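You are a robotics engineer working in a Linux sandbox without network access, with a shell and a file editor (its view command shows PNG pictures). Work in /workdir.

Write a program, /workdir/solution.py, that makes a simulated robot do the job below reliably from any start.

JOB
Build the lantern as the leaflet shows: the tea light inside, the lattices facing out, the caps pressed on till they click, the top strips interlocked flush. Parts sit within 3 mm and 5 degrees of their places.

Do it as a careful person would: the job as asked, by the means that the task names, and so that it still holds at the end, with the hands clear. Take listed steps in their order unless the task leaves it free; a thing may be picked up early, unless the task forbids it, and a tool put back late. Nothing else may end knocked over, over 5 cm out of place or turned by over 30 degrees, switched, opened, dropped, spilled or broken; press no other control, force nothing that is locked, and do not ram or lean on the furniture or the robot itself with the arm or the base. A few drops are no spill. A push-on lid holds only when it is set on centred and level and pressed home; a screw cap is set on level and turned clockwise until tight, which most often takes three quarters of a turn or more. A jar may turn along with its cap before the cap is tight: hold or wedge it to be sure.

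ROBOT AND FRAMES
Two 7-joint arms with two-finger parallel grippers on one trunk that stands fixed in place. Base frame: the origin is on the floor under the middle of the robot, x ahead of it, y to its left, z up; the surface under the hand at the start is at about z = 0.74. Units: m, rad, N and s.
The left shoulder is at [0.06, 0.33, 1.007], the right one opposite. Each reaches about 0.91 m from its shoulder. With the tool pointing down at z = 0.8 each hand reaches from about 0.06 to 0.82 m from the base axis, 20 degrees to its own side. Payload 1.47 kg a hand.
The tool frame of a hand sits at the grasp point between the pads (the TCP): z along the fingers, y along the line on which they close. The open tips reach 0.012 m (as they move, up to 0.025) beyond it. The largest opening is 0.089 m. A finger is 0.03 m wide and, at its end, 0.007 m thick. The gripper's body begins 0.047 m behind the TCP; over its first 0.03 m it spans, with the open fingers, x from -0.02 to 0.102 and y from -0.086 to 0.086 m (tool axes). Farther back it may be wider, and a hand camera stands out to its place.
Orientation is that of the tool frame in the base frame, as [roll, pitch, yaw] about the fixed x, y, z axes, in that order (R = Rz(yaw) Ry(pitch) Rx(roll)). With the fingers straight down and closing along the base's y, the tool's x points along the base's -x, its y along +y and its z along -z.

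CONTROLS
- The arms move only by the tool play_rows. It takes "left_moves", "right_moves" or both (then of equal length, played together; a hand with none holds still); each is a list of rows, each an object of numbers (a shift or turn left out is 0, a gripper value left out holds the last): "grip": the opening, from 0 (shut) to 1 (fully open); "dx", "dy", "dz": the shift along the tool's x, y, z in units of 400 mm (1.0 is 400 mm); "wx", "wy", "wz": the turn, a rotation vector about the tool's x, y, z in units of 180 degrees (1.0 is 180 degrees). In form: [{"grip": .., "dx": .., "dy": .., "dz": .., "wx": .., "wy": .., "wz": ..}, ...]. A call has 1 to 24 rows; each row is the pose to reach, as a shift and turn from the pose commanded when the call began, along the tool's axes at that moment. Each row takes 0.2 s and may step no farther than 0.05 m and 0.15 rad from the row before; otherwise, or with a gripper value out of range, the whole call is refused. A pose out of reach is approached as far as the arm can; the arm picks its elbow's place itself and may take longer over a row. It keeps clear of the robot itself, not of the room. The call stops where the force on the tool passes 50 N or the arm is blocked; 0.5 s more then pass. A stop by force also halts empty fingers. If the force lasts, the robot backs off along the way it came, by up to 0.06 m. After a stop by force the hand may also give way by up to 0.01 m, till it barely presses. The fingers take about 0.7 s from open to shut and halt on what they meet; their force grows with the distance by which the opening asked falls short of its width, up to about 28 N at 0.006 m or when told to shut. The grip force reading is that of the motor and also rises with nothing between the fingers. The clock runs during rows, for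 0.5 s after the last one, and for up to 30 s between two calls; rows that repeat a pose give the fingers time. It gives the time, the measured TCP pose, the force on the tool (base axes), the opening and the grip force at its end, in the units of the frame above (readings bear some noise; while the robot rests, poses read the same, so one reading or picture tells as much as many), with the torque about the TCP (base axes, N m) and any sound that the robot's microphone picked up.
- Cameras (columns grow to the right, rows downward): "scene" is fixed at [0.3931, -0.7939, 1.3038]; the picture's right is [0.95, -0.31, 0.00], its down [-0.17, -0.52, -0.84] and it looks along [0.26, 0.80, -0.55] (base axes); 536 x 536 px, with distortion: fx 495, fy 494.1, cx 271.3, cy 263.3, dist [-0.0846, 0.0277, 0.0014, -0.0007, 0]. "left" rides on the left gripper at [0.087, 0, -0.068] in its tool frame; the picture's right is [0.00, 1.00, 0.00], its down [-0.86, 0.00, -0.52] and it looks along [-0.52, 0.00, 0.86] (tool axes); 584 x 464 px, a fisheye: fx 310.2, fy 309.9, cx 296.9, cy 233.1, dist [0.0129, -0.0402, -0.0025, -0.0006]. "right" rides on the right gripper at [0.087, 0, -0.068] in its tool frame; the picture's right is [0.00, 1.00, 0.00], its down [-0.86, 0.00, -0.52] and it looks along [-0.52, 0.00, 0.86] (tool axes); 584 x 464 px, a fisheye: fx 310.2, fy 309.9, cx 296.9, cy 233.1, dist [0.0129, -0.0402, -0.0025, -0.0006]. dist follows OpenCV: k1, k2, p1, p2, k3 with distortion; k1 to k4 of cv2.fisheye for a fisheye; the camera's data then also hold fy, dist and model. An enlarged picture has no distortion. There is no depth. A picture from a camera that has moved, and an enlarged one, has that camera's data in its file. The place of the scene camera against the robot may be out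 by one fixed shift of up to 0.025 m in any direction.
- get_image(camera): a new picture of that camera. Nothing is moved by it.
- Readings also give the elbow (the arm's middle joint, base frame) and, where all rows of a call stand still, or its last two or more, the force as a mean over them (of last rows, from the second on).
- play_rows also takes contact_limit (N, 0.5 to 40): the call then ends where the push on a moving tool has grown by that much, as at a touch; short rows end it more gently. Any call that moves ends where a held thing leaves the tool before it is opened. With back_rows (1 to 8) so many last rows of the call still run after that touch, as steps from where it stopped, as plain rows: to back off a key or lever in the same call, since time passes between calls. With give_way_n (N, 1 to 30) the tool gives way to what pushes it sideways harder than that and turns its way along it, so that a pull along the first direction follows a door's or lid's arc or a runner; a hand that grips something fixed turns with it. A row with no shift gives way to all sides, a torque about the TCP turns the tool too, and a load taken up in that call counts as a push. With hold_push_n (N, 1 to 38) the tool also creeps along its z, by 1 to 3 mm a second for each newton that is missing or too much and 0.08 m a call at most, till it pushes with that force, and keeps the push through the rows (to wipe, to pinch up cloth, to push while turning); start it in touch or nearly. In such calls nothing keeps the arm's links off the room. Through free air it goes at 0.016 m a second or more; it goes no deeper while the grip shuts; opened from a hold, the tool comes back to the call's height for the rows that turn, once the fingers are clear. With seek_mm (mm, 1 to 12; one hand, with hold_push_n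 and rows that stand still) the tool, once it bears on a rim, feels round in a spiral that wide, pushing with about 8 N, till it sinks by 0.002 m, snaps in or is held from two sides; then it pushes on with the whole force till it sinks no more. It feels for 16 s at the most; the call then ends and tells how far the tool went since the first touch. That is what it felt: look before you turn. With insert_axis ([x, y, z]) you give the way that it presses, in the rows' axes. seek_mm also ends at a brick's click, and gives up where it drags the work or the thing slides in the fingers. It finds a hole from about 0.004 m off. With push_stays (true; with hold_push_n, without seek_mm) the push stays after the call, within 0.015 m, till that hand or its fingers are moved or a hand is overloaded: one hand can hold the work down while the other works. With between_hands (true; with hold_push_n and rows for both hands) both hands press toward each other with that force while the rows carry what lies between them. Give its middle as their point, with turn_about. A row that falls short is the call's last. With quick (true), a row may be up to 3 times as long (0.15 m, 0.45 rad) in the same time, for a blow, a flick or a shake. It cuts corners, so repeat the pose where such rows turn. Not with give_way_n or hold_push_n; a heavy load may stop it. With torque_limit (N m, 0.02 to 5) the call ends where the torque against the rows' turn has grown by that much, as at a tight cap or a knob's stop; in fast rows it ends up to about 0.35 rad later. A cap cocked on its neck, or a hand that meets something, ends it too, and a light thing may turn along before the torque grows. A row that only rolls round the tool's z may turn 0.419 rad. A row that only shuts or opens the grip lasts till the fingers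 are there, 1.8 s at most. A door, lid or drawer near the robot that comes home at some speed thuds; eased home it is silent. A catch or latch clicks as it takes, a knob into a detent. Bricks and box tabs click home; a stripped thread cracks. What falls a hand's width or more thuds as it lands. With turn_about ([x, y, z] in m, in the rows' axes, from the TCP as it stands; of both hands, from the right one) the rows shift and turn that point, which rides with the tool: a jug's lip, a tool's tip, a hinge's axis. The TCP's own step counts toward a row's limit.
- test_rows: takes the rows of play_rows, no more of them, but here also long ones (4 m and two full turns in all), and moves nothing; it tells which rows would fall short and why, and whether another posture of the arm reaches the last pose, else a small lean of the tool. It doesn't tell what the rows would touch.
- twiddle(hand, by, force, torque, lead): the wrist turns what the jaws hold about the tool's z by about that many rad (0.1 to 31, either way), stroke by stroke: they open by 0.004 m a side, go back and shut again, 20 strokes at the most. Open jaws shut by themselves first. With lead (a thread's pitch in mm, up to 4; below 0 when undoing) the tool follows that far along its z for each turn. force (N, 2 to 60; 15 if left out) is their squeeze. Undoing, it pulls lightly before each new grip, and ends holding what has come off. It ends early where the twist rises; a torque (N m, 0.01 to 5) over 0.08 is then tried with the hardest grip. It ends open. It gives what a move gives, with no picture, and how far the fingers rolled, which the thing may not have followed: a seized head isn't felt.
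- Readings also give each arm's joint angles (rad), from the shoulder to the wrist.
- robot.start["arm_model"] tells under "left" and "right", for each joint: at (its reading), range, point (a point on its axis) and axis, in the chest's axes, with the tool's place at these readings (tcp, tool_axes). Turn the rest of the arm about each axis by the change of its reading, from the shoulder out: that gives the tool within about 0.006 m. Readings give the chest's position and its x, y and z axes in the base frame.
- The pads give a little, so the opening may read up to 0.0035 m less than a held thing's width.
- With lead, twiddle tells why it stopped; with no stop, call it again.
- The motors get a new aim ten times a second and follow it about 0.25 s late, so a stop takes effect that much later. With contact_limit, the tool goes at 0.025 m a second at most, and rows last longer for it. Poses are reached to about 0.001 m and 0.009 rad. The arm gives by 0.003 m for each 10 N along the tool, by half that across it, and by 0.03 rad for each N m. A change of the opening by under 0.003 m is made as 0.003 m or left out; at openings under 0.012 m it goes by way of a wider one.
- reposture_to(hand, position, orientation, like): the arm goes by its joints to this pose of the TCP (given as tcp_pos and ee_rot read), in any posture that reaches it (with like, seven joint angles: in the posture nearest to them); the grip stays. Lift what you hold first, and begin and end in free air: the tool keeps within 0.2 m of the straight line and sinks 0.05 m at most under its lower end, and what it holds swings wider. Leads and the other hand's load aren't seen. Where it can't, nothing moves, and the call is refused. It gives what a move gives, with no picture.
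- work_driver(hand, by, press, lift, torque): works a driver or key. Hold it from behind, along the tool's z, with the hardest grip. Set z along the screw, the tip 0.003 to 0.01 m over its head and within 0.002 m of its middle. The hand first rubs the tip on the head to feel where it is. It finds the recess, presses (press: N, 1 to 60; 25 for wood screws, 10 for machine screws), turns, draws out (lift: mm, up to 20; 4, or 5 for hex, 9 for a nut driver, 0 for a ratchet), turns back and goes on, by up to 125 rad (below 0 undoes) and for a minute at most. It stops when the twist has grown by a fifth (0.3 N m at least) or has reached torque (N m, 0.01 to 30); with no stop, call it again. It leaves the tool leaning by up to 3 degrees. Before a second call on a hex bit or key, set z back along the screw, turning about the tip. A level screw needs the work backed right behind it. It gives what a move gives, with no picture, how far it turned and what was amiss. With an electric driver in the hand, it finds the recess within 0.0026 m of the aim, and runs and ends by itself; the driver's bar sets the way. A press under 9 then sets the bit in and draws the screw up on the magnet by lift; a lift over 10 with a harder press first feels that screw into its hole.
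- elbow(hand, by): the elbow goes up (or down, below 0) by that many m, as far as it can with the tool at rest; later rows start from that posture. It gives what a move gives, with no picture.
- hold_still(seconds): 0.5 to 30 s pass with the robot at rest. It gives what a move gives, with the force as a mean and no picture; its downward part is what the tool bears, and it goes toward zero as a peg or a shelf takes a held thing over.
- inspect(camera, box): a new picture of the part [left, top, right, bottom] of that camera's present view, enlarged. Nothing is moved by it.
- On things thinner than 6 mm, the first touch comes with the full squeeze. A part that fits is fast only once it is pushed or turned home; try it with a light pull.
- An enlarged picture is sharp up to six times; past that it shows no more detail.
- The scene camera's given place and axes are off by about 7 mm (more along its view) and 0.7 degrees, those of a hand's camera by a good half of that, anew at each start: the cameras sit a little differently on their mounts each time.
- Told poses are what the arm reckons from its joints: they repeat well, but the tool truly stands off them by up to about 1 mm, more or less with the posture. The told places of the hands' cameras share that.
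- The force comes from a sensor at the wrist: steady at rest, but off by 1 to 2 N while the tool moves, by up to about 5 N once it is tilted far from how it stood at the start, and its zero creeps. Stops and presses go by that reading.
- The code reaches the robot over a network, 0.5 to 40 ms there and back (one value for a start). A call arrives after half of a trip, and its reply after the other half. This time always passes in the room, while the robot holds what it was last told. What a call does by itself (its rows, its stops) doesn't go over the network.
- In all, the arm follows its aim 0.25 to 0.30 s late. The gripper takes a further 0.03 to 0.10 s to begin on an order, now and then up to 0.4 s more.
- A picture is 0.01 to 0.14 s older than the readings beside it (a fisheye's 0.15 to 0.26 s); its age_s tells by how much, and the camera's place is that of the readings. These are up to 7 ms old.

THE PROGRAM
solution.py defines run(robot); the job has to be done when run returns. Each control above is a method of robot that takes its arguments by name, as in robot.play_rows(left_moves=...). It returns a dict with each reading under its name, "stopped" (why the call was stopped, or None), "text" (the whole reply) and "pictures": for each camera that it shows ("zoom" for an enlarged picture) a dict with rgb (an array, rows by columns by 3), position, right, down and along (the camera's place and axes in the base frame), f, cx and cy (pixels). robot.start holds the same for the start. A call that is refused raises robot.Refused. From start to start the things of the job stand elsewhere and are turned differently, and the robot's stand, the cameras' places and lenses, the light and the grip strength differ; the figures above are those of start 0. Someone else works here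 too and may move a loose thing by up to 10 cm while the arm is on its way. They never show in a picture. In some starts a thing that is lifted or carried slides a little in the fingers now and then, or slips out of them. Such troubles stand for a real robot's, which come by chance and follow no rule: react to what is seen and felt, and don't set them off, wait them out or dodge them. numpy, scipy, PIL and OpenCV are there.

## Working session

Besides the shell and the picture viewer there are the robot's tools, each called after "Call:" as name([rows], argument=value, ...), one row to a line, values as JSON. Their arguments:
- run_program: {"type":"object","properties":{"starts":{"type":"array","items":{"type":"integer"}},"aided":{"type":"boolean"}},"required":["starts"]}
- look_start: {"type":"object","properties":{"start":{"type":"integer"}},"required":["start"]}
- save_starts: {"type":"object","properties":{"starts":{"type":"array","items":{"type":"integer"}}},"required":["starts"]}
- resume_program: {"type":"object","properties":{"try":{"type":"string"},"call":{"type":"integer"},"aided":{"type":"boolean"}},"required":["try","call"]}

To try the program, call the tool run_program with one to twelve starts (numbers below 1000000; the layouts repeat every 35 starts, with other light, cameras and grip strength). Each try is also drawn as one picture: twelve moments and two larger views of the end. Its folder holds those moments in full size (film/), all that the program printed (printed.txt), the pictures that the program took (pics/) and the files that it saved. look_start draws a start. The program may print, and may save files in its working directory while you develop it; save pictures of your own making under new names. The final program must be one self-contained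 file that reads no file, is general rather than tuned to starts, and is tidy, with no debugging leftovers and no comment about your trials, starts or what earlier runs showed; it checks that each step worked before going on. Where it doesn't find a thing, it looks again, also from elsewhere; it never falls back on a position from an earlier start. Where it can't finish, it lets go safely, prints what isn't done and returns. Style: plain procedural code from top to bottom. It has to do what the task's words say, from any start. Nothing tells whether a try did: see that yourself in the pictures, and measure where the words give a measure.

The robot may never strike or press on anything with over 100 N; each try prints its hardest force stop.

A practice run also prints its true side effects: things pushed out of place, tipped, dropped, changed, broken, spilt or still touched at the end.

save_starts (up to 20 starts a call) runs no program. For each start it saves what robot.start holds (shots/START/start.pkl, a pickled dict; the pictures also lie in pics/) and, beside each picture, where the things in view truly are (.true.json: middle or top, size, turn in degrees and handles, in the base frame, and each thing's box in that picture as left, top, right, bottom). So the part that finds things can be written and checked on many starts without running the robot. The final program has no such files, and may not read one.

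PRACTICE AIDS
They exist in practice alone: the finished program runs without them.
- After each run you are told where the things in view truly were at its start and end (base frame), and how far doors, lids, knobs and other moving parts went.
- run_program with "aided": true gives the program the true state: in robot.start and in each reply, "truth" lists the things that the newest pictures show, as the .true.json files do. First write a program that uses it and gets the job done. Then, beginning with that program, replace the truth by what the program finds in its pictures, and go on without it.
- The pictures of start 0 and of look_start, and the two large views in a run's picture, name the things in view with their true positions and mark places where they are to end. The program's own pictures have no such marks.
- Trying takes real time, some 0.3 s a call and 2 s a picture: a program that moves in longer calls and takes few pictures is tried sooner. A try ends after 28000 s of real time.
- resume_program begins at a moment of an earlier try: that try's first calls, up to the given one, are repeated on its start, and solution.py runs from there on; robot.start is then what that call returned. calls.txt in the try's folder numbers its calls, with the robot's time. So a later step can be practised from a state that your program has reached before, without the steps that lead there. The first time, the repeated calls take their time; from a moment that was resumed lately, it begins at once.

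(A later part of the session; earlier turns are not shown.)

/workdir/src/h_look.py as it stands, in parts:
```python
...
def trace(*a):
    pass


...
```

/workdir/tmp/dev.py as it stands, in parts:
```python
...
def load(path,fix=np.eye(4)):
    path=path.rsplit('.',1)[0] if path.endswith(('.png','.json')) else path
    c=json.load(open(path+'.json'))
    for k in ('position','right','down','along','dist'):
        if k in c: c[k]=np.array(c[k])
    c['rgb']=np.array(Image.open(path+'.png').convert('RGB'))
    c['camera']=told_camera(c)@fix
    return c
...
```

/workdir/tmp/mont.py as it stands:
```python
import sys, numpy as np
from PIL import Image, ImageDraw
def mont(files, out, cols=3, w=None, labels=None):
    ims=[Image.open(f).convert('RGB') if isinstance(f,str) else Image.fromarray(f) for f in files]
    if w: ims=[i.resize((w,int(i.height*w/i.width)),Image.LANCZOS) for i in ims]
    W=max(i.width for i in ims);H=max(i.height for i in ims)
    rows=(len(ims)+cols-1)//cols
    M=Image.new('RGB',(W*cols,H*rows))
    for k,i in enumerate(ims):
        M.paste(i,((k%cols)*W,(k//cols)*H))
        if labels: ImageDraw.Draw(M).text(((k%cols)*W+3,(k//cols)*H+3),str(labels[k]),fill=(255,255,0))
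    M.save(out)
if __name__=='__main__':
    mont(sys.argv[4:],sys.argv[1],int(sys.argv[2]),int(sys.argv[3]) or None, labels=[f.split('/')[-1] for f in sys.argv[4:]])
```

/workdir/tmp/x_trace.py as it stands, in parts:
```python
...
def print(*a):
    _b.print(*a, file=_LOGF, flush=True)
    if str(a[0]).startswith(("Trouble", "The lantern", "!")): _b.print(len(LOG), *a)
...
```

Call:
run_program(starts=[37,38,39,40,42,46,48,49,50,51,52,55])

```text
start 37: the program ran to its end; ended at 1150 s after 510 calls; force stops 0; side effects: none; picture: runs/024_start37/film.png
truly, at the start (base frame, m): 
truly, at the end (base frame, m): 
46 ! dropped light 3 10 [0.49 0.18 0.82]
46 Trouble: the light is not in the fingers
370 ! dropped cap 5 26 [0.74 0.06 0.95]
370 Trouble: the cap is not in the fingers
404 Trouble: no place to look from
438 Trouble: no place to look from
474 Trouble: no place to look from
509 Trouble: no place to look from
509 The lantern is not finished: gave up on fit next

start 38: the program ran to its end; ended at 826 s after 350 calls; force stops 1, the hardest at 50 N; side effects: none; picture: runs/024_start38/film.png
truly, at the start (base frame, m): 
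truly, at the end (base frame, m): 
149 ! dropped panel 4 22 [0.55 0.22 1.06]
149 Trouble: the panel is not in the fingers
349 Trouble: the fingers get no hold of the panel
349 Trouble: the fingers get no hold of the panel
349 Trouble: the fingers get no hold of the panel
349 Trouble: the fingers get no hold of the panel
349 Trouble: the fingers get no hold of the panel
349 The lantern is not finished: gave up on fit next

start 39: the program ran to its end; ended at 1112 s after 507 calls; force stops 0; side effects: none; picture: runs/024_start39/film.png
truly, at the start (base frame, m): 
truly, at the end (base frame, m): lantern base middle [0.526, 0.116, 0.751], turned 67.0 degrees; battery tea light middle [0.527, 0.116, 0.776], turned -164.0 degrees; grooved post middle [0.454, 0.087, 0.83], turned -23.0 degrees; lattice panel middle [0.548, 0.167, 0.824], turned 157.0 degrees; notched strip middle [0.461, -0.089, 0.748], turned -90.0 degrees; grooved post middle [0.598, 0.145, 0.83], turned 156.0 degrees; lattice panel middle [0.577, 0.094, 0.824], turned 67.0 degrees; notched strip middle [0.483, -0.189, 0.748], turned 15.0 degrees; grooved post middle [0.555, 0.044, 0.83], turned 67.0 degrees; lattice panel middle [0.475, 0.138, 0.824], turned -113.0 degrees; notched strip middle [0.727, -0.114, 0.748], turned -92.0 degrees; grooved post middle [0.497, 0.188, 0.83], turned -113.0 degrees; lattice panel middle [0.505, 0.065, 0.824], turned -23.0 degrees; notched strip middle [0.623, -0.141, 0.744], turned -100.0 degrees; lantern top frame middle [0.526, 0.116, 0.894], turned 157.0 degrees; cherry cap middle [0.507, -0.108, 0.749], turned -170.0 degrees
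71 ! dropped light 5 29 [ 0.57 -0.15  1.08]
71 Trouble: the light is not in the fingers
368 ! dropped cap 6 32 [0.77 0.05 0.95]
368 Trouble: the cap is not in the fingers
403 Trouble: no place to look from
437 Trouble: no place to look from
472 Trouble: no place to look from
506 Trouble: no place to look from
506 The lantern is not finished: gave up on fit next

start 40: the program ran to its end; ended at 2048 s after 673 calls; force stops 0; side effects: none; picture: runs/024_start40/film.png
truly, at the start (base frame, m): 
truly, at the end (base frame, m): 
173 ! dropped panel 10 20 [0.58 0.11 1.06]
173 Trouble: the panel is not in the fingers
671 The lantern is not finished: not every panel is in its place

start 42: the program crashed; ended at 951 s after 442 calls; force stops 0; side effects: lamp cap is still touched; picture: runs/024_start42/film.png
truly, at the start (base frame, m): 
truly, at the end (base frame, m): 
236 ! dropped panel 5 38 [0.53 0.32 1.06]
236 Trouble: the panel is not in the fingers
342 ! dropped cap 6 19 [ 0.64 -0.2   0.96]
342 Trouble: the cap is not in the fingers
Traceback (most recent call last):
  File "solution.py", line 2292, in run
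    try: _run(Spy(robot))
         ~~~~^^^^^^^^^^^^
  File "solution.py", line 2274, in run
    try: _run0(robot)
         ~~~~~^^^^^^^
  File "solution.py", line 2243, in run
    _drop_plan(robot); _run_d(robot)
                       ~~~~~~^^^^^^^
  File "solution.py", line 2196, in run
    attempt(fit_next, kind)
    ~~~~~~~^^^^^^^^^^^^^^^^
  File "solution.py", line 2182, in attempt
    return step(*arguments)
  File "solution.py", line 1567, in fit_next
    insert(hand, seat)
    ~~~~~~^^^^^^^^^^^^
  File "solution.py", line 2231, in insert
    _insert(hand, seat)
    ~~~~~~~^^^^^^^^^^^^
  File "solution.py", line 1429, in insert
    travel(hand, shifted(the_base()["pose"] @ seat, UP * approach_height(kind)) @ inverse(part["grip"]))
    ~~~~~~^^^^^^^^^^^^^^^^^^^^^^^^^^^^^^^^^^^^^^^^^^^^^^^^^^^^^^^^^^^^^^^^^^^^^^^^^^^^^^^^^^^^^^^^^^^^^^
  File "solution.py", line 784, in travel
    park(hand)
    ~~~~^^^^^^
  File "solution.py", line 772, in park
    call("reposture_to", hand=hand, position=T[:3, 3].tolist(), orientation=Rotation.from_matrix(T[:3, :3]).as_euler("xyz").tolist(),
    ~~~~^^^^^^^^^^^^^^^^^^^^^^^^^^^^^^^^^^^^^^^^^^^^^^^^^^^^^^^^^^^^^^^^^^^^^^^^^^^^^^^^^^^^^^^^^^^^^^^^^^^^^^^^^^^^^^^^^^^^^^^^^^^^^
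  File "solution.py", line 403, in call
    reply = getattr(cell["robot"], name)(**arguments)
  File "solution.py", line 2285, in f
    t = _time.time(); r = getattr(self._r, name)(**a); WALL[name] = WALL.get(name, 0) + _time.time() - t
                          ~~~~~~~~~~~~~~~~~~~~~~^^^^^
Refused: it found no way there; nothing moved

start 46: the program ran to its end; ended at 1280 s after 647 calls; force stops 0; side effects: none; picture: runs/024_start46/film.png
truly, at the start (base frame, m): 
truly, at the end (base frame, m): lantern base middle [0.467, 0.159, 0.751], turned 99.0 degrees; battery tea light middle [0.468, 0.16, 0.776], turned 20.0 degrees; grooved post middle [0.514, 0.222, 0.83], turned -171.0 degrees; lattice panel middle [0.522, 0.167, 0.824], turned 98.0 degrees; notched strip middle [0.489, 0.162, 0.901], turned -81.0 degrees; grooved post middle [0.422, 0.096, 0.83], turned 9.0 degrees; lattice panel middle [0.459, 0.214, 0.824], turned -171.0 degrees; notched strip middle [0.447, 0.156, 0.901], turned 99.0 degrees; grooved post middle [0.53, 0.113, 0.83], turned 99.0 degrees; lattice panel middle [0.476, 0.105, 0.824], turned 9.0 degrees; notched strip middle [0.465, 0.18, 0.901], turned -171.0 degrees; grooved post middle [0.405, 0.205, 0.83], turned -81.0 degrees; lattice panel middle [0.414, 0.15, 0.824], turned -82.0 degrees; notched strip middle [0.472, 0.138, 0.901], turned 9.0 degrees; lantern top frame middle [0.468, 0.159, 0.894], turned -171.0 degrees; cherry cap middle [0.422, 0.096, 0.911], turned 125.0 degrees
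124 ! dropped post 5 20 [0.48 0.05 1.07]
124 Trouble: the post is not in the fingers
362 ! dropped frame 3 19 [0.49 0.53 0.96]
362 Trouble: the frame is not in the fingers
528 ! dropped lower strip 6 29 [ 0.68 -0.15  0.98]
528 Trouble: the lower strip is not in the fingers
646 The lantern is built.

start 48: the program ran to its end; ended at 1870 s after 786 calls; force stops 0; side effects: none; picture: runs/024_start48/film.png
truly, at the start (base frame, m): 
truly, at the end (base frame, m): 
146 ! dropped panel 3 17 [0.66 0.33 1.05]
146 Trouble: the panel is not in the fingers
323 Trouble: the panel did not come up as it should
391 Trouble: the panel did not come up as it should
502 Trouble: the frame is not in the fingers
785 The lantern is not finished: not every panel is in its place

start 49: the program ran to its end; ended at 1164 s after 538 calls; force stops 0; side effects: none; picture: runs/024_start49/film.png
truly, at the start (base frame, m): 
truly, at the end (base frame, m): 
64 ! dropped light 3 18 [0.37 0.24 0.93]
64 Trouble: the light is not in the fingers
398 ! dropped cap 3 18 [0.33 0.   0.99]
398 Trouble: the cap is not in the fingers
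433 Trouble: no place to look from
467 Trouble: no place to look from
502 Trouble: no place to look from
537 Trouble: no place to look from
537 The lantern is not finished: gave up on fit next

start 50: the program ran to its end; ended at 1731 s after 706 calls; force stops 0; side effects: none; picture: runs/024_start50/film.png
truly, at the start (base frame, m): 
truly, at the end (base frame, m): 
166 ! dropped panel 5 18 [0.5  0.24 1.03]
166 Trouble: the panel is not in the fingers
705 The lantern is not finished: not every panel is in its place

start 51: the program ran to its end; ended at 1449 s after 587 calls; force stops 0; side effects: none; picture: runs/024_start51/film.png
truly, at the start (base frame, m): 
truly, at the end (base frame, m): 
205 ! dropped panel 3 22 [0.59 0.38 1.05]
205 Trouble: the panel is not in the fingers
586 The lantern is not finished: not every panel is in its place

start 52: the program ran to its end; ended at 722 s after 295 calls; force stops 0; side effects: lamp light on the floor; picture: runs/024_start52/film.png
truly, at the start (base frame, m): 
truly, at the end (base frame, m): 
80 ! dropped light 4 20 [ 0.42 -0.06  0.97]
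80 Trouble: the light is not in the fingers
134 Trouble: the light is not to be found
186 Trouble: the light is not to be found
240 Trouble: the light is not to be found
294 Trouble: the light is not to be found
294 The lantern is not finished: gave up on fit next

start 55: the program ran to its end; ended at 2862 s after 1091 calls; force stops 0; side effects: none; picture: runs/024_start55/film.png
truly, at the start (base frame, m): 
truly, at the end (base frame, m): lantern base middle [0.498, 0.164, 0.751], turned -5.0 degrees; battery tea light middle [0.498, 0.164, 0.776], turned -121.0 degrees; grooved post middle [0.449, 0.224, 0.83], turned -95.0 degrees; lattice panel middle [0.553, 0.158, 0.824], turned 85.0 degrees; notched strip middle [0.496, 0.143, 0.901], turned -5.0 degrees; grooved post middle [0.558, 0.213, 0.83], turned 175.0 degrees; lattice panel middle [0.504, 0.219, 0.824], turned 175.0 degrees; notched strip middle [0.41, -0.131, 0.744], turned -119.0 degrees; grooved post middle [0.439, 0.114, 0.83], turned -5.0 degrees; lattice panel middle [0.493, 0.108, 0.824], turned -5.0 degrees; notched strip middle [0.596, -0.082, 0.744], turned -101.0 degrees; grooved post middle [0.548, 0.104, 0.83], turned 85.0 degrees; lattice panel middle [0.443, 0.169, 0.824], turned -95.0 degrees; notched strip middle [0.767, -0.064, 0.748], turned -66.0 degrees; lantern top frame middle [0.498, 0.163, 0.894], turned -95.0 degrees; cherry cap middle [0.439, 0.114, 0.911], turned 169.0 degrees
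127 ! dropped post 9 26 [0.55 0.11 1.07]
127 Trouble: the post is not in the fingers
345 ! dropped frame 3 20 [0.58 0.54 0.99]
345 Trouble: the frame is not in the fingers
533 ! dropped lower strip 4 26 [ 0.48 -0.1   0.99]
533 Trouble: the lower strip is not in the fingers
1090 The lantern is not finished: not every lower strip is in its place
```

```bash
cd /workdir && cat > tmp/rec.sh <<'EOF'
#!/bin/bash
# recovery-related lines of a run
grep -E "^(!|Trouble|found|aside|drag |tip up|  spots|  fits|  lattice|  touched|  pin)" runs/$1/trace.txt | awk '/^!/{f=1} f' | cut -c1-${3:-150} | head -${2:-40}
EOF
chmod +x tmp/rec.sh; for s in 37 39 49; do echo "=== $s"; tmp/rec.sh 024_start$s 14; done; echo === 42;  tmp/rec.sh 024_start42 30
```

```text
=== 37
! dropped light 3 10 [0.49 0.18 0.82]
Trouble: the light is not in the fingers
  spots [[0.601, 0.186, 0.758], [0.433, -0.683, 0.912], [0.677, -0.724, 0.938]] [23.69  7.27  6.12]
  fits [1.   1.   1.   1.   1.   1.   1.   1.   0.29 0.25 1.  ]
found light 1.0 [0.6009, 0.188, 0.7418] [ 0.01  0.01 -1.  ] True
aside light right 0.5 [0.6  0.19] [ 0.4  -0.05] [-0.71 -0.71  0.  ]
  fits [0.97 0.97 0.97 0.77 0.77 0.76 0.76 0.76 0.31 0.3  0.49]
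found light 0.97 [0.3973, -0.0501, 0.7599] [-0.81  0.59  0.  ] False
aside light right 0.42 [ 0.4  -0.07] [ 0.42 -0.07] [0. 0. 1.]
  fits [1.   1.   1.   1.   1.   1.   1.   1.   0.27 0.27 1.  ]
found light 1.0 [0.4208, -0.0686, 0.7411] [-0.01  0.01 -1.  ] True
aside light right 0.42 [ 0.42 -0.07] [ 0.41 -0.1 ] [0. 1. 0.]
  fits [0.93 0.93 0.93 0.93 0.9  0.86 0.86 0.85 0.31 0.3  0.48]
found light 0.93 [0.4101, -0.1058, 0.7595] [ 0.08 -1.    0.  ] False
=== 39
! dropped light 5 29 [ 0.57 -0.15  1.08]
Trouble: the light is not in the fingers
  spots [[0.634, -0.153, 0.756], [0.535, -0.708, 0.923], [0.463, -0.702, 0.914]] [41.12  8.1   7.61]
  fits [1.   1.   0.99 0.99 0.97 0.97 0.97 0.97 0.34 0.32 0.98]
found light 1.0 [0.6503, -0.1697, 0.7422] [-0.    0.01 -1.  ] True
  spots [[0.621, -0.141, 0.752], [0.534, -0.707, 0.922], [0.463, -0.702, 0.912]] [33.57  8.8   8.71]
  fits [0.79 0.73 0.71 0.71 0.71 0.7  0.68 0.67 0.48 0.6  0.59]
found upper strip 0.79 [0.6202, -0.1412, 0.7434] [-0.01 -0.97  0.26] True
aside light left 0.41 [ 0.65 -0.17] [ 0.42 -0.25] [ 0.71 -0.71  0.  ]
  fits [0.98 0.98 0.97 0.97 0.97 0.97 0.75 0.75 0.27 0.26 0.75]
found light 0.98 [0.4223, -0.2524, 0.7598] [0.65 0.76 0.01] True
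! dropped cap 6 32 [0.77 0.05 0.95]
Trouble: the cap is not in the fingers
  spots [[0.524, 0.11, 0.806], [0.865, -0.196, 0.753], [0.469, -0.586, 0.893]] [13.48  7.57  4.44]
=== 49
! dropped light 3 18 [0.37 0.24 0.93]
Trouble: the light is not in the fingers
  spots [[0.407, 0.399, 0.765], [0.407, 0.455, 0.919], [0.452, 0.389, 0.869]] [21.28  5.28  3.81]
  fits [0.9  0.89 0.89 0.89 0.89 0.89 0.89 0.87 0.33 0.32 0.81]
found light 0.9 [0.4098, 0.406, 0.7542] [ 0.66 -0.35 -0.66] True
aside light left 0.13 [0.4  0.39] [0.37 0.06] [ 0.71 -0.71  0.  ]
  fits [0.97 0.96 0.96 0.96 0.96 0.84 0.84 0.84 0.34 0.33 0.32]
found light 0.97 [0.3595, 0.0486, 0.7583] [ 0.74 -0.67  0.  ] False
aside light left 0.42 [0.37 0.06] [0.4  0.05] [0. 0. 1.]
  fits [1.   1.   1.   1.   1.   1.   1.   1.   0.32 0.31 1.  ]
found light 1.0 [0.4025, 0.0513, 0.7595] [-0. -0.  1.] False
! dropped cap 3 18 [0.33 0.   0.99]
Trouble: the cap is not in the fingers
  spots [[0.549, 0.122, 0.802], [0.325, -0.0, 0.751], [0.512, 0.105, 0.919]] [20.72 12.65  1.83]
=== 42
! dropped panel 5 38 [0.53 0.32 1.06]
Trouble: the panel is not in the fingers
  spots [[0.525, 0.332, 0.812], [0.533, -0.706, 0.923], [0.859, -0.017, 0.81]] [49.89  5.31  5.23]
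  fits [0.97 0.97 0.94 0.94 0.94 0.94 0.63 0.94 0.94 0.63]
  lattice 0 0 -143 296 0.66034997
found panel 0.97 [0.5244, 0.331, 0.8063] [0.   0.08 1.  ] True
! dropped cap 6 19 [ 0.64 -0.2   0.96]
Trouble: the cap is not in the fingers
  spots [[0.715, -0.282, 0.753], [0.531, 0.109, 0.796], [0.468, -0.544, 0.904]] [9.3  8.93 6.4 ]
  fits [0.99 0.99 0.99 0.98 0.98 0.77 0.72 0.68 0.51 0.49 0.62]
found cap 0.99 [0.7131, -0.2828, 0.7496] [-0.98  0.2   0.  ] False
aside cap right 0.41 [ 0.72 -0.28] [ 0.49 -0.1 ] [-1. -0.  0.]
  fits [0.82 0.73 0.73 0.72 0.69 0.68 0.67 0.67 0.53 0.52 0.68]
found cap 0.82 [0.4839, -0.0897, 0.7526] [ 0.68 -0.73  0.07] True
aside cap right 0.49 [ 0.49 -0.1 ] [ 0.44 -0.07] [0. 0. 1.]
  fits [0.81 0.8  0.8  0.79 0.79 0.77 0.76 0.74 0.53 0.51 0.58]
found cap 0.81 [0.4447, -0.0714, 0.7489] [-0. -0.  1.] False
```

```bash
cd /workdir && for s in 38 40 50 51; do echo "=== $s"; tmp/rec.sh 024_start$s 60 | grep -v "fits\|lattice\|spots" | head -16; done; python3 tmp/mont.py tmp/m.png 4 480 $(for s in 37 39 49 38 40 48 50 51; do ls runs/024_start$s/film/* | tail -1; done)
```

```text
=== 38
! dropped panel 4 22 [0.55 0.22 1.06]
Trouble: the panel is not in the fingers
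found panel 0.95 [0.5145, 0.2309, 0.815] [0.   0.56 0.83] False
drag panel left [0.55 0.23] [0.59 0.39] 0
found panel 0.94 [0.515, 0.228, 0.8117] [-0.01  0.55  0.84] True
drag panel left [0.55 0.23] [0.59 0.38] 0
found panel 0.97 [0.52, 0.2338, 0.8132] [0.08 0.52 0.85] True
aside panel left 0.42 [0.55 0.23] [0.34 0.19] [0. 0. 1.]
found panel 0.99 [0.3598, 0.1911, 0.7545] [-0.05  0.98  0.18] True
Trouble: the fingers get no hold of the panel
Trouble: the fingers get no hold of the panel
Trouble: the fingers get no hold of the panel
Trouble: the fingers get no hold of the panel
Trouble: the fingers get no hold of the panel
=== 40
! dropped panel 10 20 [0.58 0.11 1.06]
Trouble: the panel is not in the fingers
found panel 0.99 [0.7939, -0.088, 0.7518] [ 0.17 -0.98  0.  ] True
drag panel right [ 0.8  -0.15] [0.76 0.  ] 0
found panel 1.0 [0.7757, 0.0243, 0.7438] [ 0. -1.  0.] False
drag panel left [0.76 0.08] [0.72 0.15] 0
found panel 0.8 [0.7378, 0.0698, 0.7277] [-0.04 -1.    0.  ] True
drag panel left [0.72 0.13] [0.72 0.17] 0
found panel 0.98 [0.7386, 0.0998, 0.7424] [-0.02 -1.    0.  ] False
drag panel left [0.75 0.04] [ 0.75 -0.  ] 0
found panel 0.99 [0.7411, 0.0689, 0.7438] [-0. -1.  0.] False
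drag panel left [0.76 0.01] [0.74 0.05] 0
found panel 0.97 [0.731, 0.1023, 0.7438] [-0. -1.  0.] False
drag panel left [0.74 0.04] [0.76 0.  ] 0
found panel 0.99 [0.7396, 0.0705, 0.7438] [-0. -1.  0.] False
drag panel left [0.76 0.01] [0.74 0.05] 0
=== 50
! dropped panel 5 18 [0.5  0.24 1.03]
Trouble: the panel is not in the fingers
found panel 0.93 [0.4202, 0.1797, 0.7526] [0.17 0.98 0.03] True
drag panel right [0.36 0.17] [0.28 0.15] 0
found panel 0.99 [0.3742, 0.1667, 0.7437] [0. 1. 0.] False
drag panel left [0.44 0.17] [0.39 0.12] 0
found panel 1.0 [0.3404, 0.132, 0.7437] [-0.  1.  0.] False
aside lower strip right 0.0 [ 0.36 -0.17] [ 0.62 -0.09] [0. 0. 1.]
aside lower strip right 0.0 [ 0.36 -0.24] [0.3  0.31] [0. 0. 1.]
aside cap right -0.0 [ 0.32 -0.03] [ 0.42 -0.31] [0. 0. 1.]
aside upper strip right 0.0 [ 0.51 -0.24] [ 0.66 -0.11] [0. 0. 1.]
aside cap right -0.0 [ 0.32 -0.09] [ 0.38 -0.35] [0. 0. 1.]
drag panel left [0.4  0.13] [ 0.52 -0.15] -1
found panel 1.0 [0.2145, -0.0612, 0.7437] [0. 1. 0.] False
drag panel left [ 0.28 -0.06] [ 0.37 -0.23] -88
found panel 0.99 [0.3678, -0.1582, 0.7437] [-0.  1.  0.] False
=== 51
! dropped panel 3 22 [0.59 0.38 1.05]
Trouble: the panel is not in the fingers
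found panel 0.92 [0.6661, 0.4283, 0.7601] [ 0.   -1.    0.01] True
drag panel left [0.72 0.46] [0.68 0.46] 0
found panel 0.91 [0.6328, 0.4279, 0.7602] [-0. -1.  0.] True
drag panel left [0.68 0.46] [0.65 0.48] 0
found panel 0.95 [0.5973, 0.4488, 0.7607] [-0.04 -1.    0.04] True
drag panel left [0.65 0.48] [0.63 0.52] 0
found panel 0.96 [0.5772, 0.4826, 0.7594] [-0.03 -1.    0.04] True
drag panel left [0.63 0.52] [0.64 0.56] 0
found panel 0.96 [0.5877, 0.516, 0.7585] [-0.02 -1.    0.04] False
drag panel left [0.64 0.55] [0.6  0.54] 0
found panel 0.99 [0.5586, 0.5023, 0.759] [-0.02 -1.    0.04] False
drag panel left [0.61 0.54] [0.57 0.54] 0
found panel 1.0 [0.5285, 0.5023, 0.7588] [-0.02 -1.    0.03] False
drag panel left [0.58 0.53] [0.56 0.56] 0
```

View /workdir/tmp/m.png

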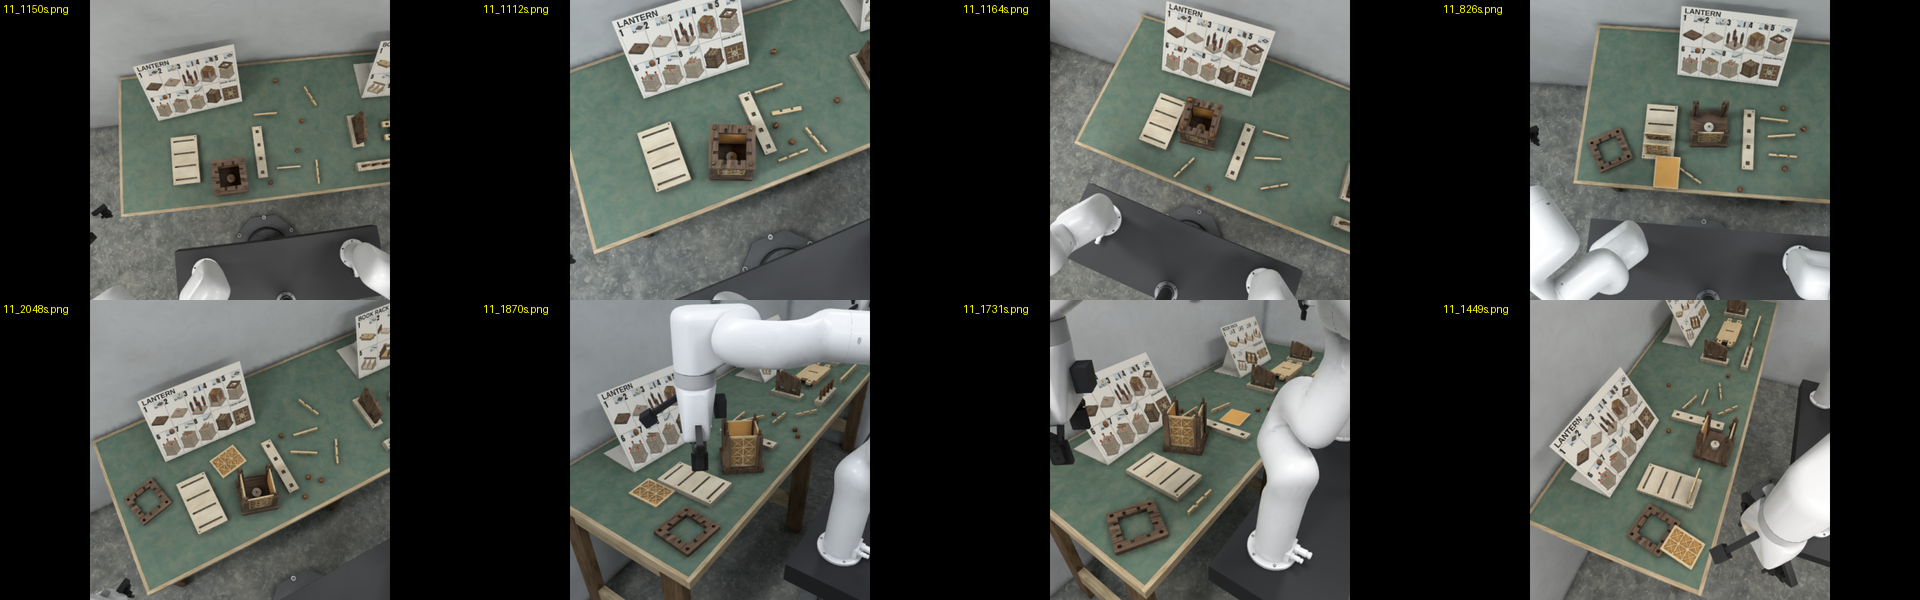

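```bash
cd /workdir && echo === 48; awk '/^! dropped panel/{f=1} f' runs/024_start48/trace.txt | grep -v "fits\|spots\|filling\|#\|== call\|align\|down\|seat\|unwind\|now" | cut -c1-130 | head -60; echo === 50;  awk '/^! dropped panel/{f=1} f' runs/024_start50/trace.txt | grep  "^drag\|dragging\|found\|tip" | sed -n '9,48p' | cut -c1-110
```

```text
=== 48
! dropped panel 3 17 [0.66 0.33 1.05]
Trouble: the panel is not in the fingers
  lattice 0 0 337 1739 0.69952106
found panel 0.99 [0.7074, 0.3393, 0.7563] [-0.02 -0.98  0.2 ] False
found lower strip 0.96 [0.5329, -0.2386, 0.748] [ 0. -0.  1.] False
drag panel left [0.77 0.33] [0.77 0.29] 0
  dragging [-0.2, 0.4, 3.9] 0.0 None
  dragging [-0.6, 0.7, 5.1] -2.8 None
  lattice 0 0 418 780 0.69952106
found panel 0.95 [0.7115, 0.3314, 0.7554] [-0.02 -0.98  0.19] False
drag panel left [0.77 0.33] [0.77 0.37] 0
  dragging [0.2, -1.4, 4.9] 0.0 None
  dragging [0.6, -1.2, 5.8] -5.0 None
  lattice 0 0 412 780 0.69952106
found panel 0.98 [0.7112, 0.3379, 0.753] [-0.01 -0.98  0.2 ] False
drag panel left [0.77 0.34] [0.77 0.38] 0
  dragging [0.5, 0.0, 4.5] 0.0 None
  dragging [1.0, -0.7, 6.2] -1.5 None
  lattice 408 780 0 0 0.69952106
found panel 0.99 [0.7129, 0.3424, 0.753] [-0.01 -0.98  0.2 ] True
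drag panel left [0.77 0.34] [0.77 0.38] 0
  dragging [0.6, -2.6, 5.7] 0.0 None
  dragging [1.2, -0.2, 6.6] -0.7 None
  lattice 422 780 0 0 0.69952106
found panel 1.0 [0.7116, 0.3814, 0.7533] [-0.01 -0.98  0.2 ] True
drag panel left [0.77 0.38] [0.77 0.42] 0
  dragging [0.9, -2.4, 5.0] 0.0 None
  dragging [1.0, 0.5, 5.4] -0.6 None
  lattice 0 0 436 780 0.69952106
found panel 0.99 [0.7119, 0.4232, 0.7542] [-0.08 -0.99  0.13] False
drag panel left [0.77 0.42] [0.77 0.38] 0
  dragging [2.2, 1.5, 6.1] 0.0 None
  dragging [1.9, 2.2, 6.4] 2.2 None
  lattice 0 0 425 780 0.69952106
found panel 1.0 [0.7103, 0.393, 0.7542] [-0.01 -0.98  0.2 ] False
drag panel left [0.77 0.39] [0.77 0.43] 0
  dragging [1.2, 0.5, 5.5] 0.0 None
  dragging [1.1, -1.6, 5.8] -0.7 None
  lattice 430 780 0 0 0.69952106
found panel 0.99 [0.7099, 0.4351, 0.7546] [-0.04 -0.99  0.16] True
drag panel left [0.77 0.44] [0.87 0.5 ] 0
  dragging [0.0, 0.2, 0.5] 0.0 None
  dragging [-0.9, 0.3, 3.7] -6.2 None
  dragging [-0.3, 0.2, 0.8] -11.0 None
  dragging [-0.4, -0.2, 4.5] -15.6 None
  lattice 0 0 413 768 0.69952106
found panel 1.0 [0.7681, 0.4528, 0.743] [-0. -1.  0.] False
panel left -0.0 3
panel left -0.0 3
  width 0.006 [2.5, 0.6, -0.3] 27.1 [-0.41 -1.41 -0.03  5.04  4.15  3.54]
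Trouble: the panel did not come up as it should
  lattice -91 214 20 119 0.69952106
found panel 0.98 [0.5934, 0.3281, 0.8066] [0.01 0.09 1.  ] False
found lower strip 0.98 [0.5346, -0.2392, 0.748] [ 0. -0.  1.] False
panel left -0.0 3
  width 0.006 [3.2, 0.3, -0.8] 27.3 [ 0.07 -2.07  0.26  2.42  1.    2.73]
Trouble: the panel did not come up as it should
  lattice 47 170 -83 157 0.69952106
found panel 0.98 [0.5932, 0.3288, 0.8047] [0.   0.09 1.  ] True
panel left 0.45 3
=== 50
  dragging [1.1, 0.7, 5.7] -0.2 None
found panel 1.0 [0.3404, 0.132, 0.7437] [-0.  1.  0.] False
drag panel left [0.4  0.13] [ 0.52 -0.15] -1
  dragging [0.8, 0.7, 3.1] 0.0 None
  dragging [0.0, 0.3, 3.8] -0.2 None
  dragging [0.0, 0.8, 3.4] -0.1 None
  dragging [-0.4, 0.1, 3.3] -0.2 None
  dragging [0.1, 0.9, 3.3] -0.2 None
  dragging [0.1, 1.0, 3.1] -0.0 None
  dragging [1.2, 0.8, 3.3] -0.4 None
  dragging [1.3, 1.1, 3.2] -0.6 None
  dragging [-0.4, 0.1, -0.1] -0.5 None
  dragging [-0.4, 0.1, -0.1] -1.7 None
  dragging [-0.4, 0.0, -0.2] -1.8 None
  dragging [-0.4, 0.0, -0.2] -1.7 None
  dragging [-0.4, 0.1, -0.1] -1.7 None
  dragging [-0.3, 0.1, -0.1] -1.7 None
  dragging [-0.5, 0.2, 0.0] -1.7 None
  dragging [-0.5, 0.0, -0.2] -1.7 None
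  dragging [-0.5, 0.1, -0.2] -1.7 None
found panel 1.0 [0.2145, -0.0612, 0.7437] [0. 1. 0.] False
drag panel left [ 0.28 -0.06] [ 0.37 -0.23] -88
  dragging [-0.6, 0.9, 6.5] 0.0 None
  dragging [-0.3, 0.5, 6.5] -0.3 None
  dragging [-0.6, 2.3, 6.9] -0.4 None
  dragging [-0.9, 0.8, 6.4] -0.6 None
  dragging [0.6, 0.7, 5.5] -0.3 None
  dragging [0.8, -0.2, 5.9] -0.5 None
  dragging [-0.1, -2.2, 4.7] -0.3 None
found panel 0.99 [0.3678, -0.1582, 0.7437] [-0.  1.  0.] False
tip up right [ 0.37 -0.09] 0.124
  tipping 0 0.2 [ 0.  -0.2  0.2] 124.0
  tipping 7 -0.1 [0.2 0.1 0. ] 122.8
  tipping 13 0.1 [-0.4  0.   0.6] 121.6
  tipping 20 0.1 [0.  0.1 0.5] 120.4
  tipping 27 0.3 [-0.3 -0.2  0.2] 119.2
  tipping 34 0.0 [-0.3  0.1  0.2] 118.0
  tipping 40 -0.1 [0.  0.1 0. ] 116.8
  tipping 47 0.1 [-0.1  0.   0.1] 115.6
  tipping 54 0.1 [0.1 0.  0.1] 114.4
```

```bash
cd /workdir && python3 - <<'EOF'
import pickle,numpy as np
L=pickle.load(open('runs/024_start38/log.pkl','rb'))
for k,(n,a,q) in enumerate(L):
    if 'force' in str(q.get('stopped')) and '50' in str(q.get('stopped')) or q.get('heard') and k>140: print(k+1,n,q.get('stopped'),q.get('heard'),q['left_tcp_pos'],q['left_contact_force'],q['left_width'],[x for x in a if 'moves' not in x])
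L=pickle.load(open('runs/024_start42/log.pkl','rb'))
for n,a,q in L[-3:]: print(n,list(a),q.get('stopped'),*[q.get(h+x) for h in('left','right') for x in ('_tcp_pos','_joint angles')])
EOF
awk '/^! dropped panel/{f=1} f' runs/024_start38/trace.txt | grep -v "fits\|spots\|filling\|lattice" | cut -c1-130 | sed -n '8,60p' | grep -v "m=0.9\|m=1.0"; tail -5 runs/024_start42/trace.txt
```

```text
148 play_rows None thud [0.5509, 0.2191, 1.0567] [-0.1, 0.3, -0.3] 0.026 []
196 play_rows stopped in row 7 (left hand): the force on the tool passed its limit at 50 N (the readings are from after the stop); the commanded pose is now the measured one None [0.521, 0.2367, 0.8573] [-0.5, 0.6, -0.2] 0.07 ['hold_push_n']
play_rows ['right_moves', 'contact_limit'] None [0.33, 0.6001, 1.1196] [-0.707, -0.311, -0.063, 1.918, -0.021, 1.532, -0.065] [0.6177, -0.3772, 0.7805] [-2.615, -0.682, 2.449, 1.836, 0.574, 0.834, -2.028]
play_rows ['right_moves'] None [0.3301, 0.6, 1.1196] [-0.707, -0.311, -0.061, 1.918, -0.021, 1.532, -0.065] [0.3291, -0.5991, 1.1205] [-2.709, 0.583, 2.29, 1.895, -0.431, 1.649, 0.337]
play_rows ['right_moves'] None [0.3301, 0.6001, 1.1196] [-0.707, -0.311, -0.063, 1.918, -0.021, 1.532, -0.065] [0.3292, -0.5991, 1.1203] [-2.709, 0.583, 2.288, 1.895, -0.431, 1.648, 0.337]
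found panel 0.95 [0.5145, 0.2309, 0.815] [0.   0.56 0.83] False
drag panel left [0.55 0.23] [0.59 0.39] 0
  dragging [-0.5, 0.6, -0.2] 0.0 stopped in row 7 (left hand): the force on the tool passed its limit at 50 N (the readings are fr
found panel 0.94 [0.515, 0.228, 0.8117] [-0.01  0.55  0.84] True
== call 207 step t=428 wall=537
drag panel left [0.55 0.23] [0.59 0.38] 0
  dragging [-0.3, 0.2, -0.3] 0.0 None
  dragging [-0.4, 1.0, -0.5] -17.8 None
  dragging [0.3, 0.7, 0.1] -37.9 None
  dragging [0.0, 0.4, -0.3] -50.4 None
  dragging [-0.4, 0.8, -0.4] -71.3 None
    #32 panel m=0.58 [ 0.  0.  0. -0.  0. -0.]
    #33 panel m=0.58 [ 0.  0.  0. -0.  0. -0.]
    #34 panel m=0.58 [ 0.  0.  0. -0.  0. -0.]
    #35 panel m=0.58 [ 0.  0.  0. -0.  0. -0.]
== call 226 step t=478 wall=585
  unwind right [-2.29, 0.927, 2.225, 1.85, -0.73, 1.876, 0.625]
  now [-0.031, -0.389, -0.586, 1.911, -0.209, 1.56, 0.122] 530.1
found panel 0.97 [0.52, 0.2338, 0.8132] [0.08 0.52 0.85] True
aside panel left 0.42 [0.55 0.23] [0.34 0.19] [0. 0. 1.]
  width 0.006 [-3.1, 1.2, -0.3] 24.4 [ 0.07 -0.86 -0.33  8.26 -1.44 -4.32]
    #41 panel m=0.49 [ 0.  0.  0.  0.  0. -0.]
    #42 panel m=0.49 [ 0.  0.  0.  0.  0. -0.]
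    #43 panel m=0.49 [ 0.  0.  0.  0.  0. -0.]
    #44 panel m=0.49 [ 0.  0.  0.  0.  0. -0.]
== call 299 step t=675 wall=768
  unwind right [-1.065, -0.316, 0.223, 1.911, 0.07, 1.541, -0.154]
  now [-0.031, -0.391, -0.586, 1.913, -0.211, 1.56, 0.12] 726.2
found panel 0.99 [0.3598, 0.1911, 0.7545] [-0.05  0.98  0.18] True
Trouble: the fingers get no hold of the panel
== call 349 step t=802 wall=885
Trouble: the fingers get no hold of the panel
== call 349 step t=802 wall=889
Trouble: the fingers get no hold of the panel
== call 349 step t=802 wall=894
Trouble: the fingers get no hold of the panel
== call 349 step t=802 wall=899
Trouble: the fingers get no hold of the panel
The lantern is not finished: gave up on fit next
WALL {'play_rows': 495, 'get_image': 53, 'inspect': 36, 'reposture_to': 3}
cap right -0.0 1
    #72 cap m=0.83 [ 0.48 -1.48  2.14  0.03  0.01  0.  ]
  width 0.02 [0.5, 0.2, -0.5] 28.0 [ 0.38  1.52  0.   -0.41  0.   -0.2 ]
  unwind right [-2.709, 0.583, 2.288, 1.895, -0.431, 1.648, 0.337]
WALL {'play_rows': 668, 'get_image': 41, 'inspect': 53, 'reposture_to': 9}
```

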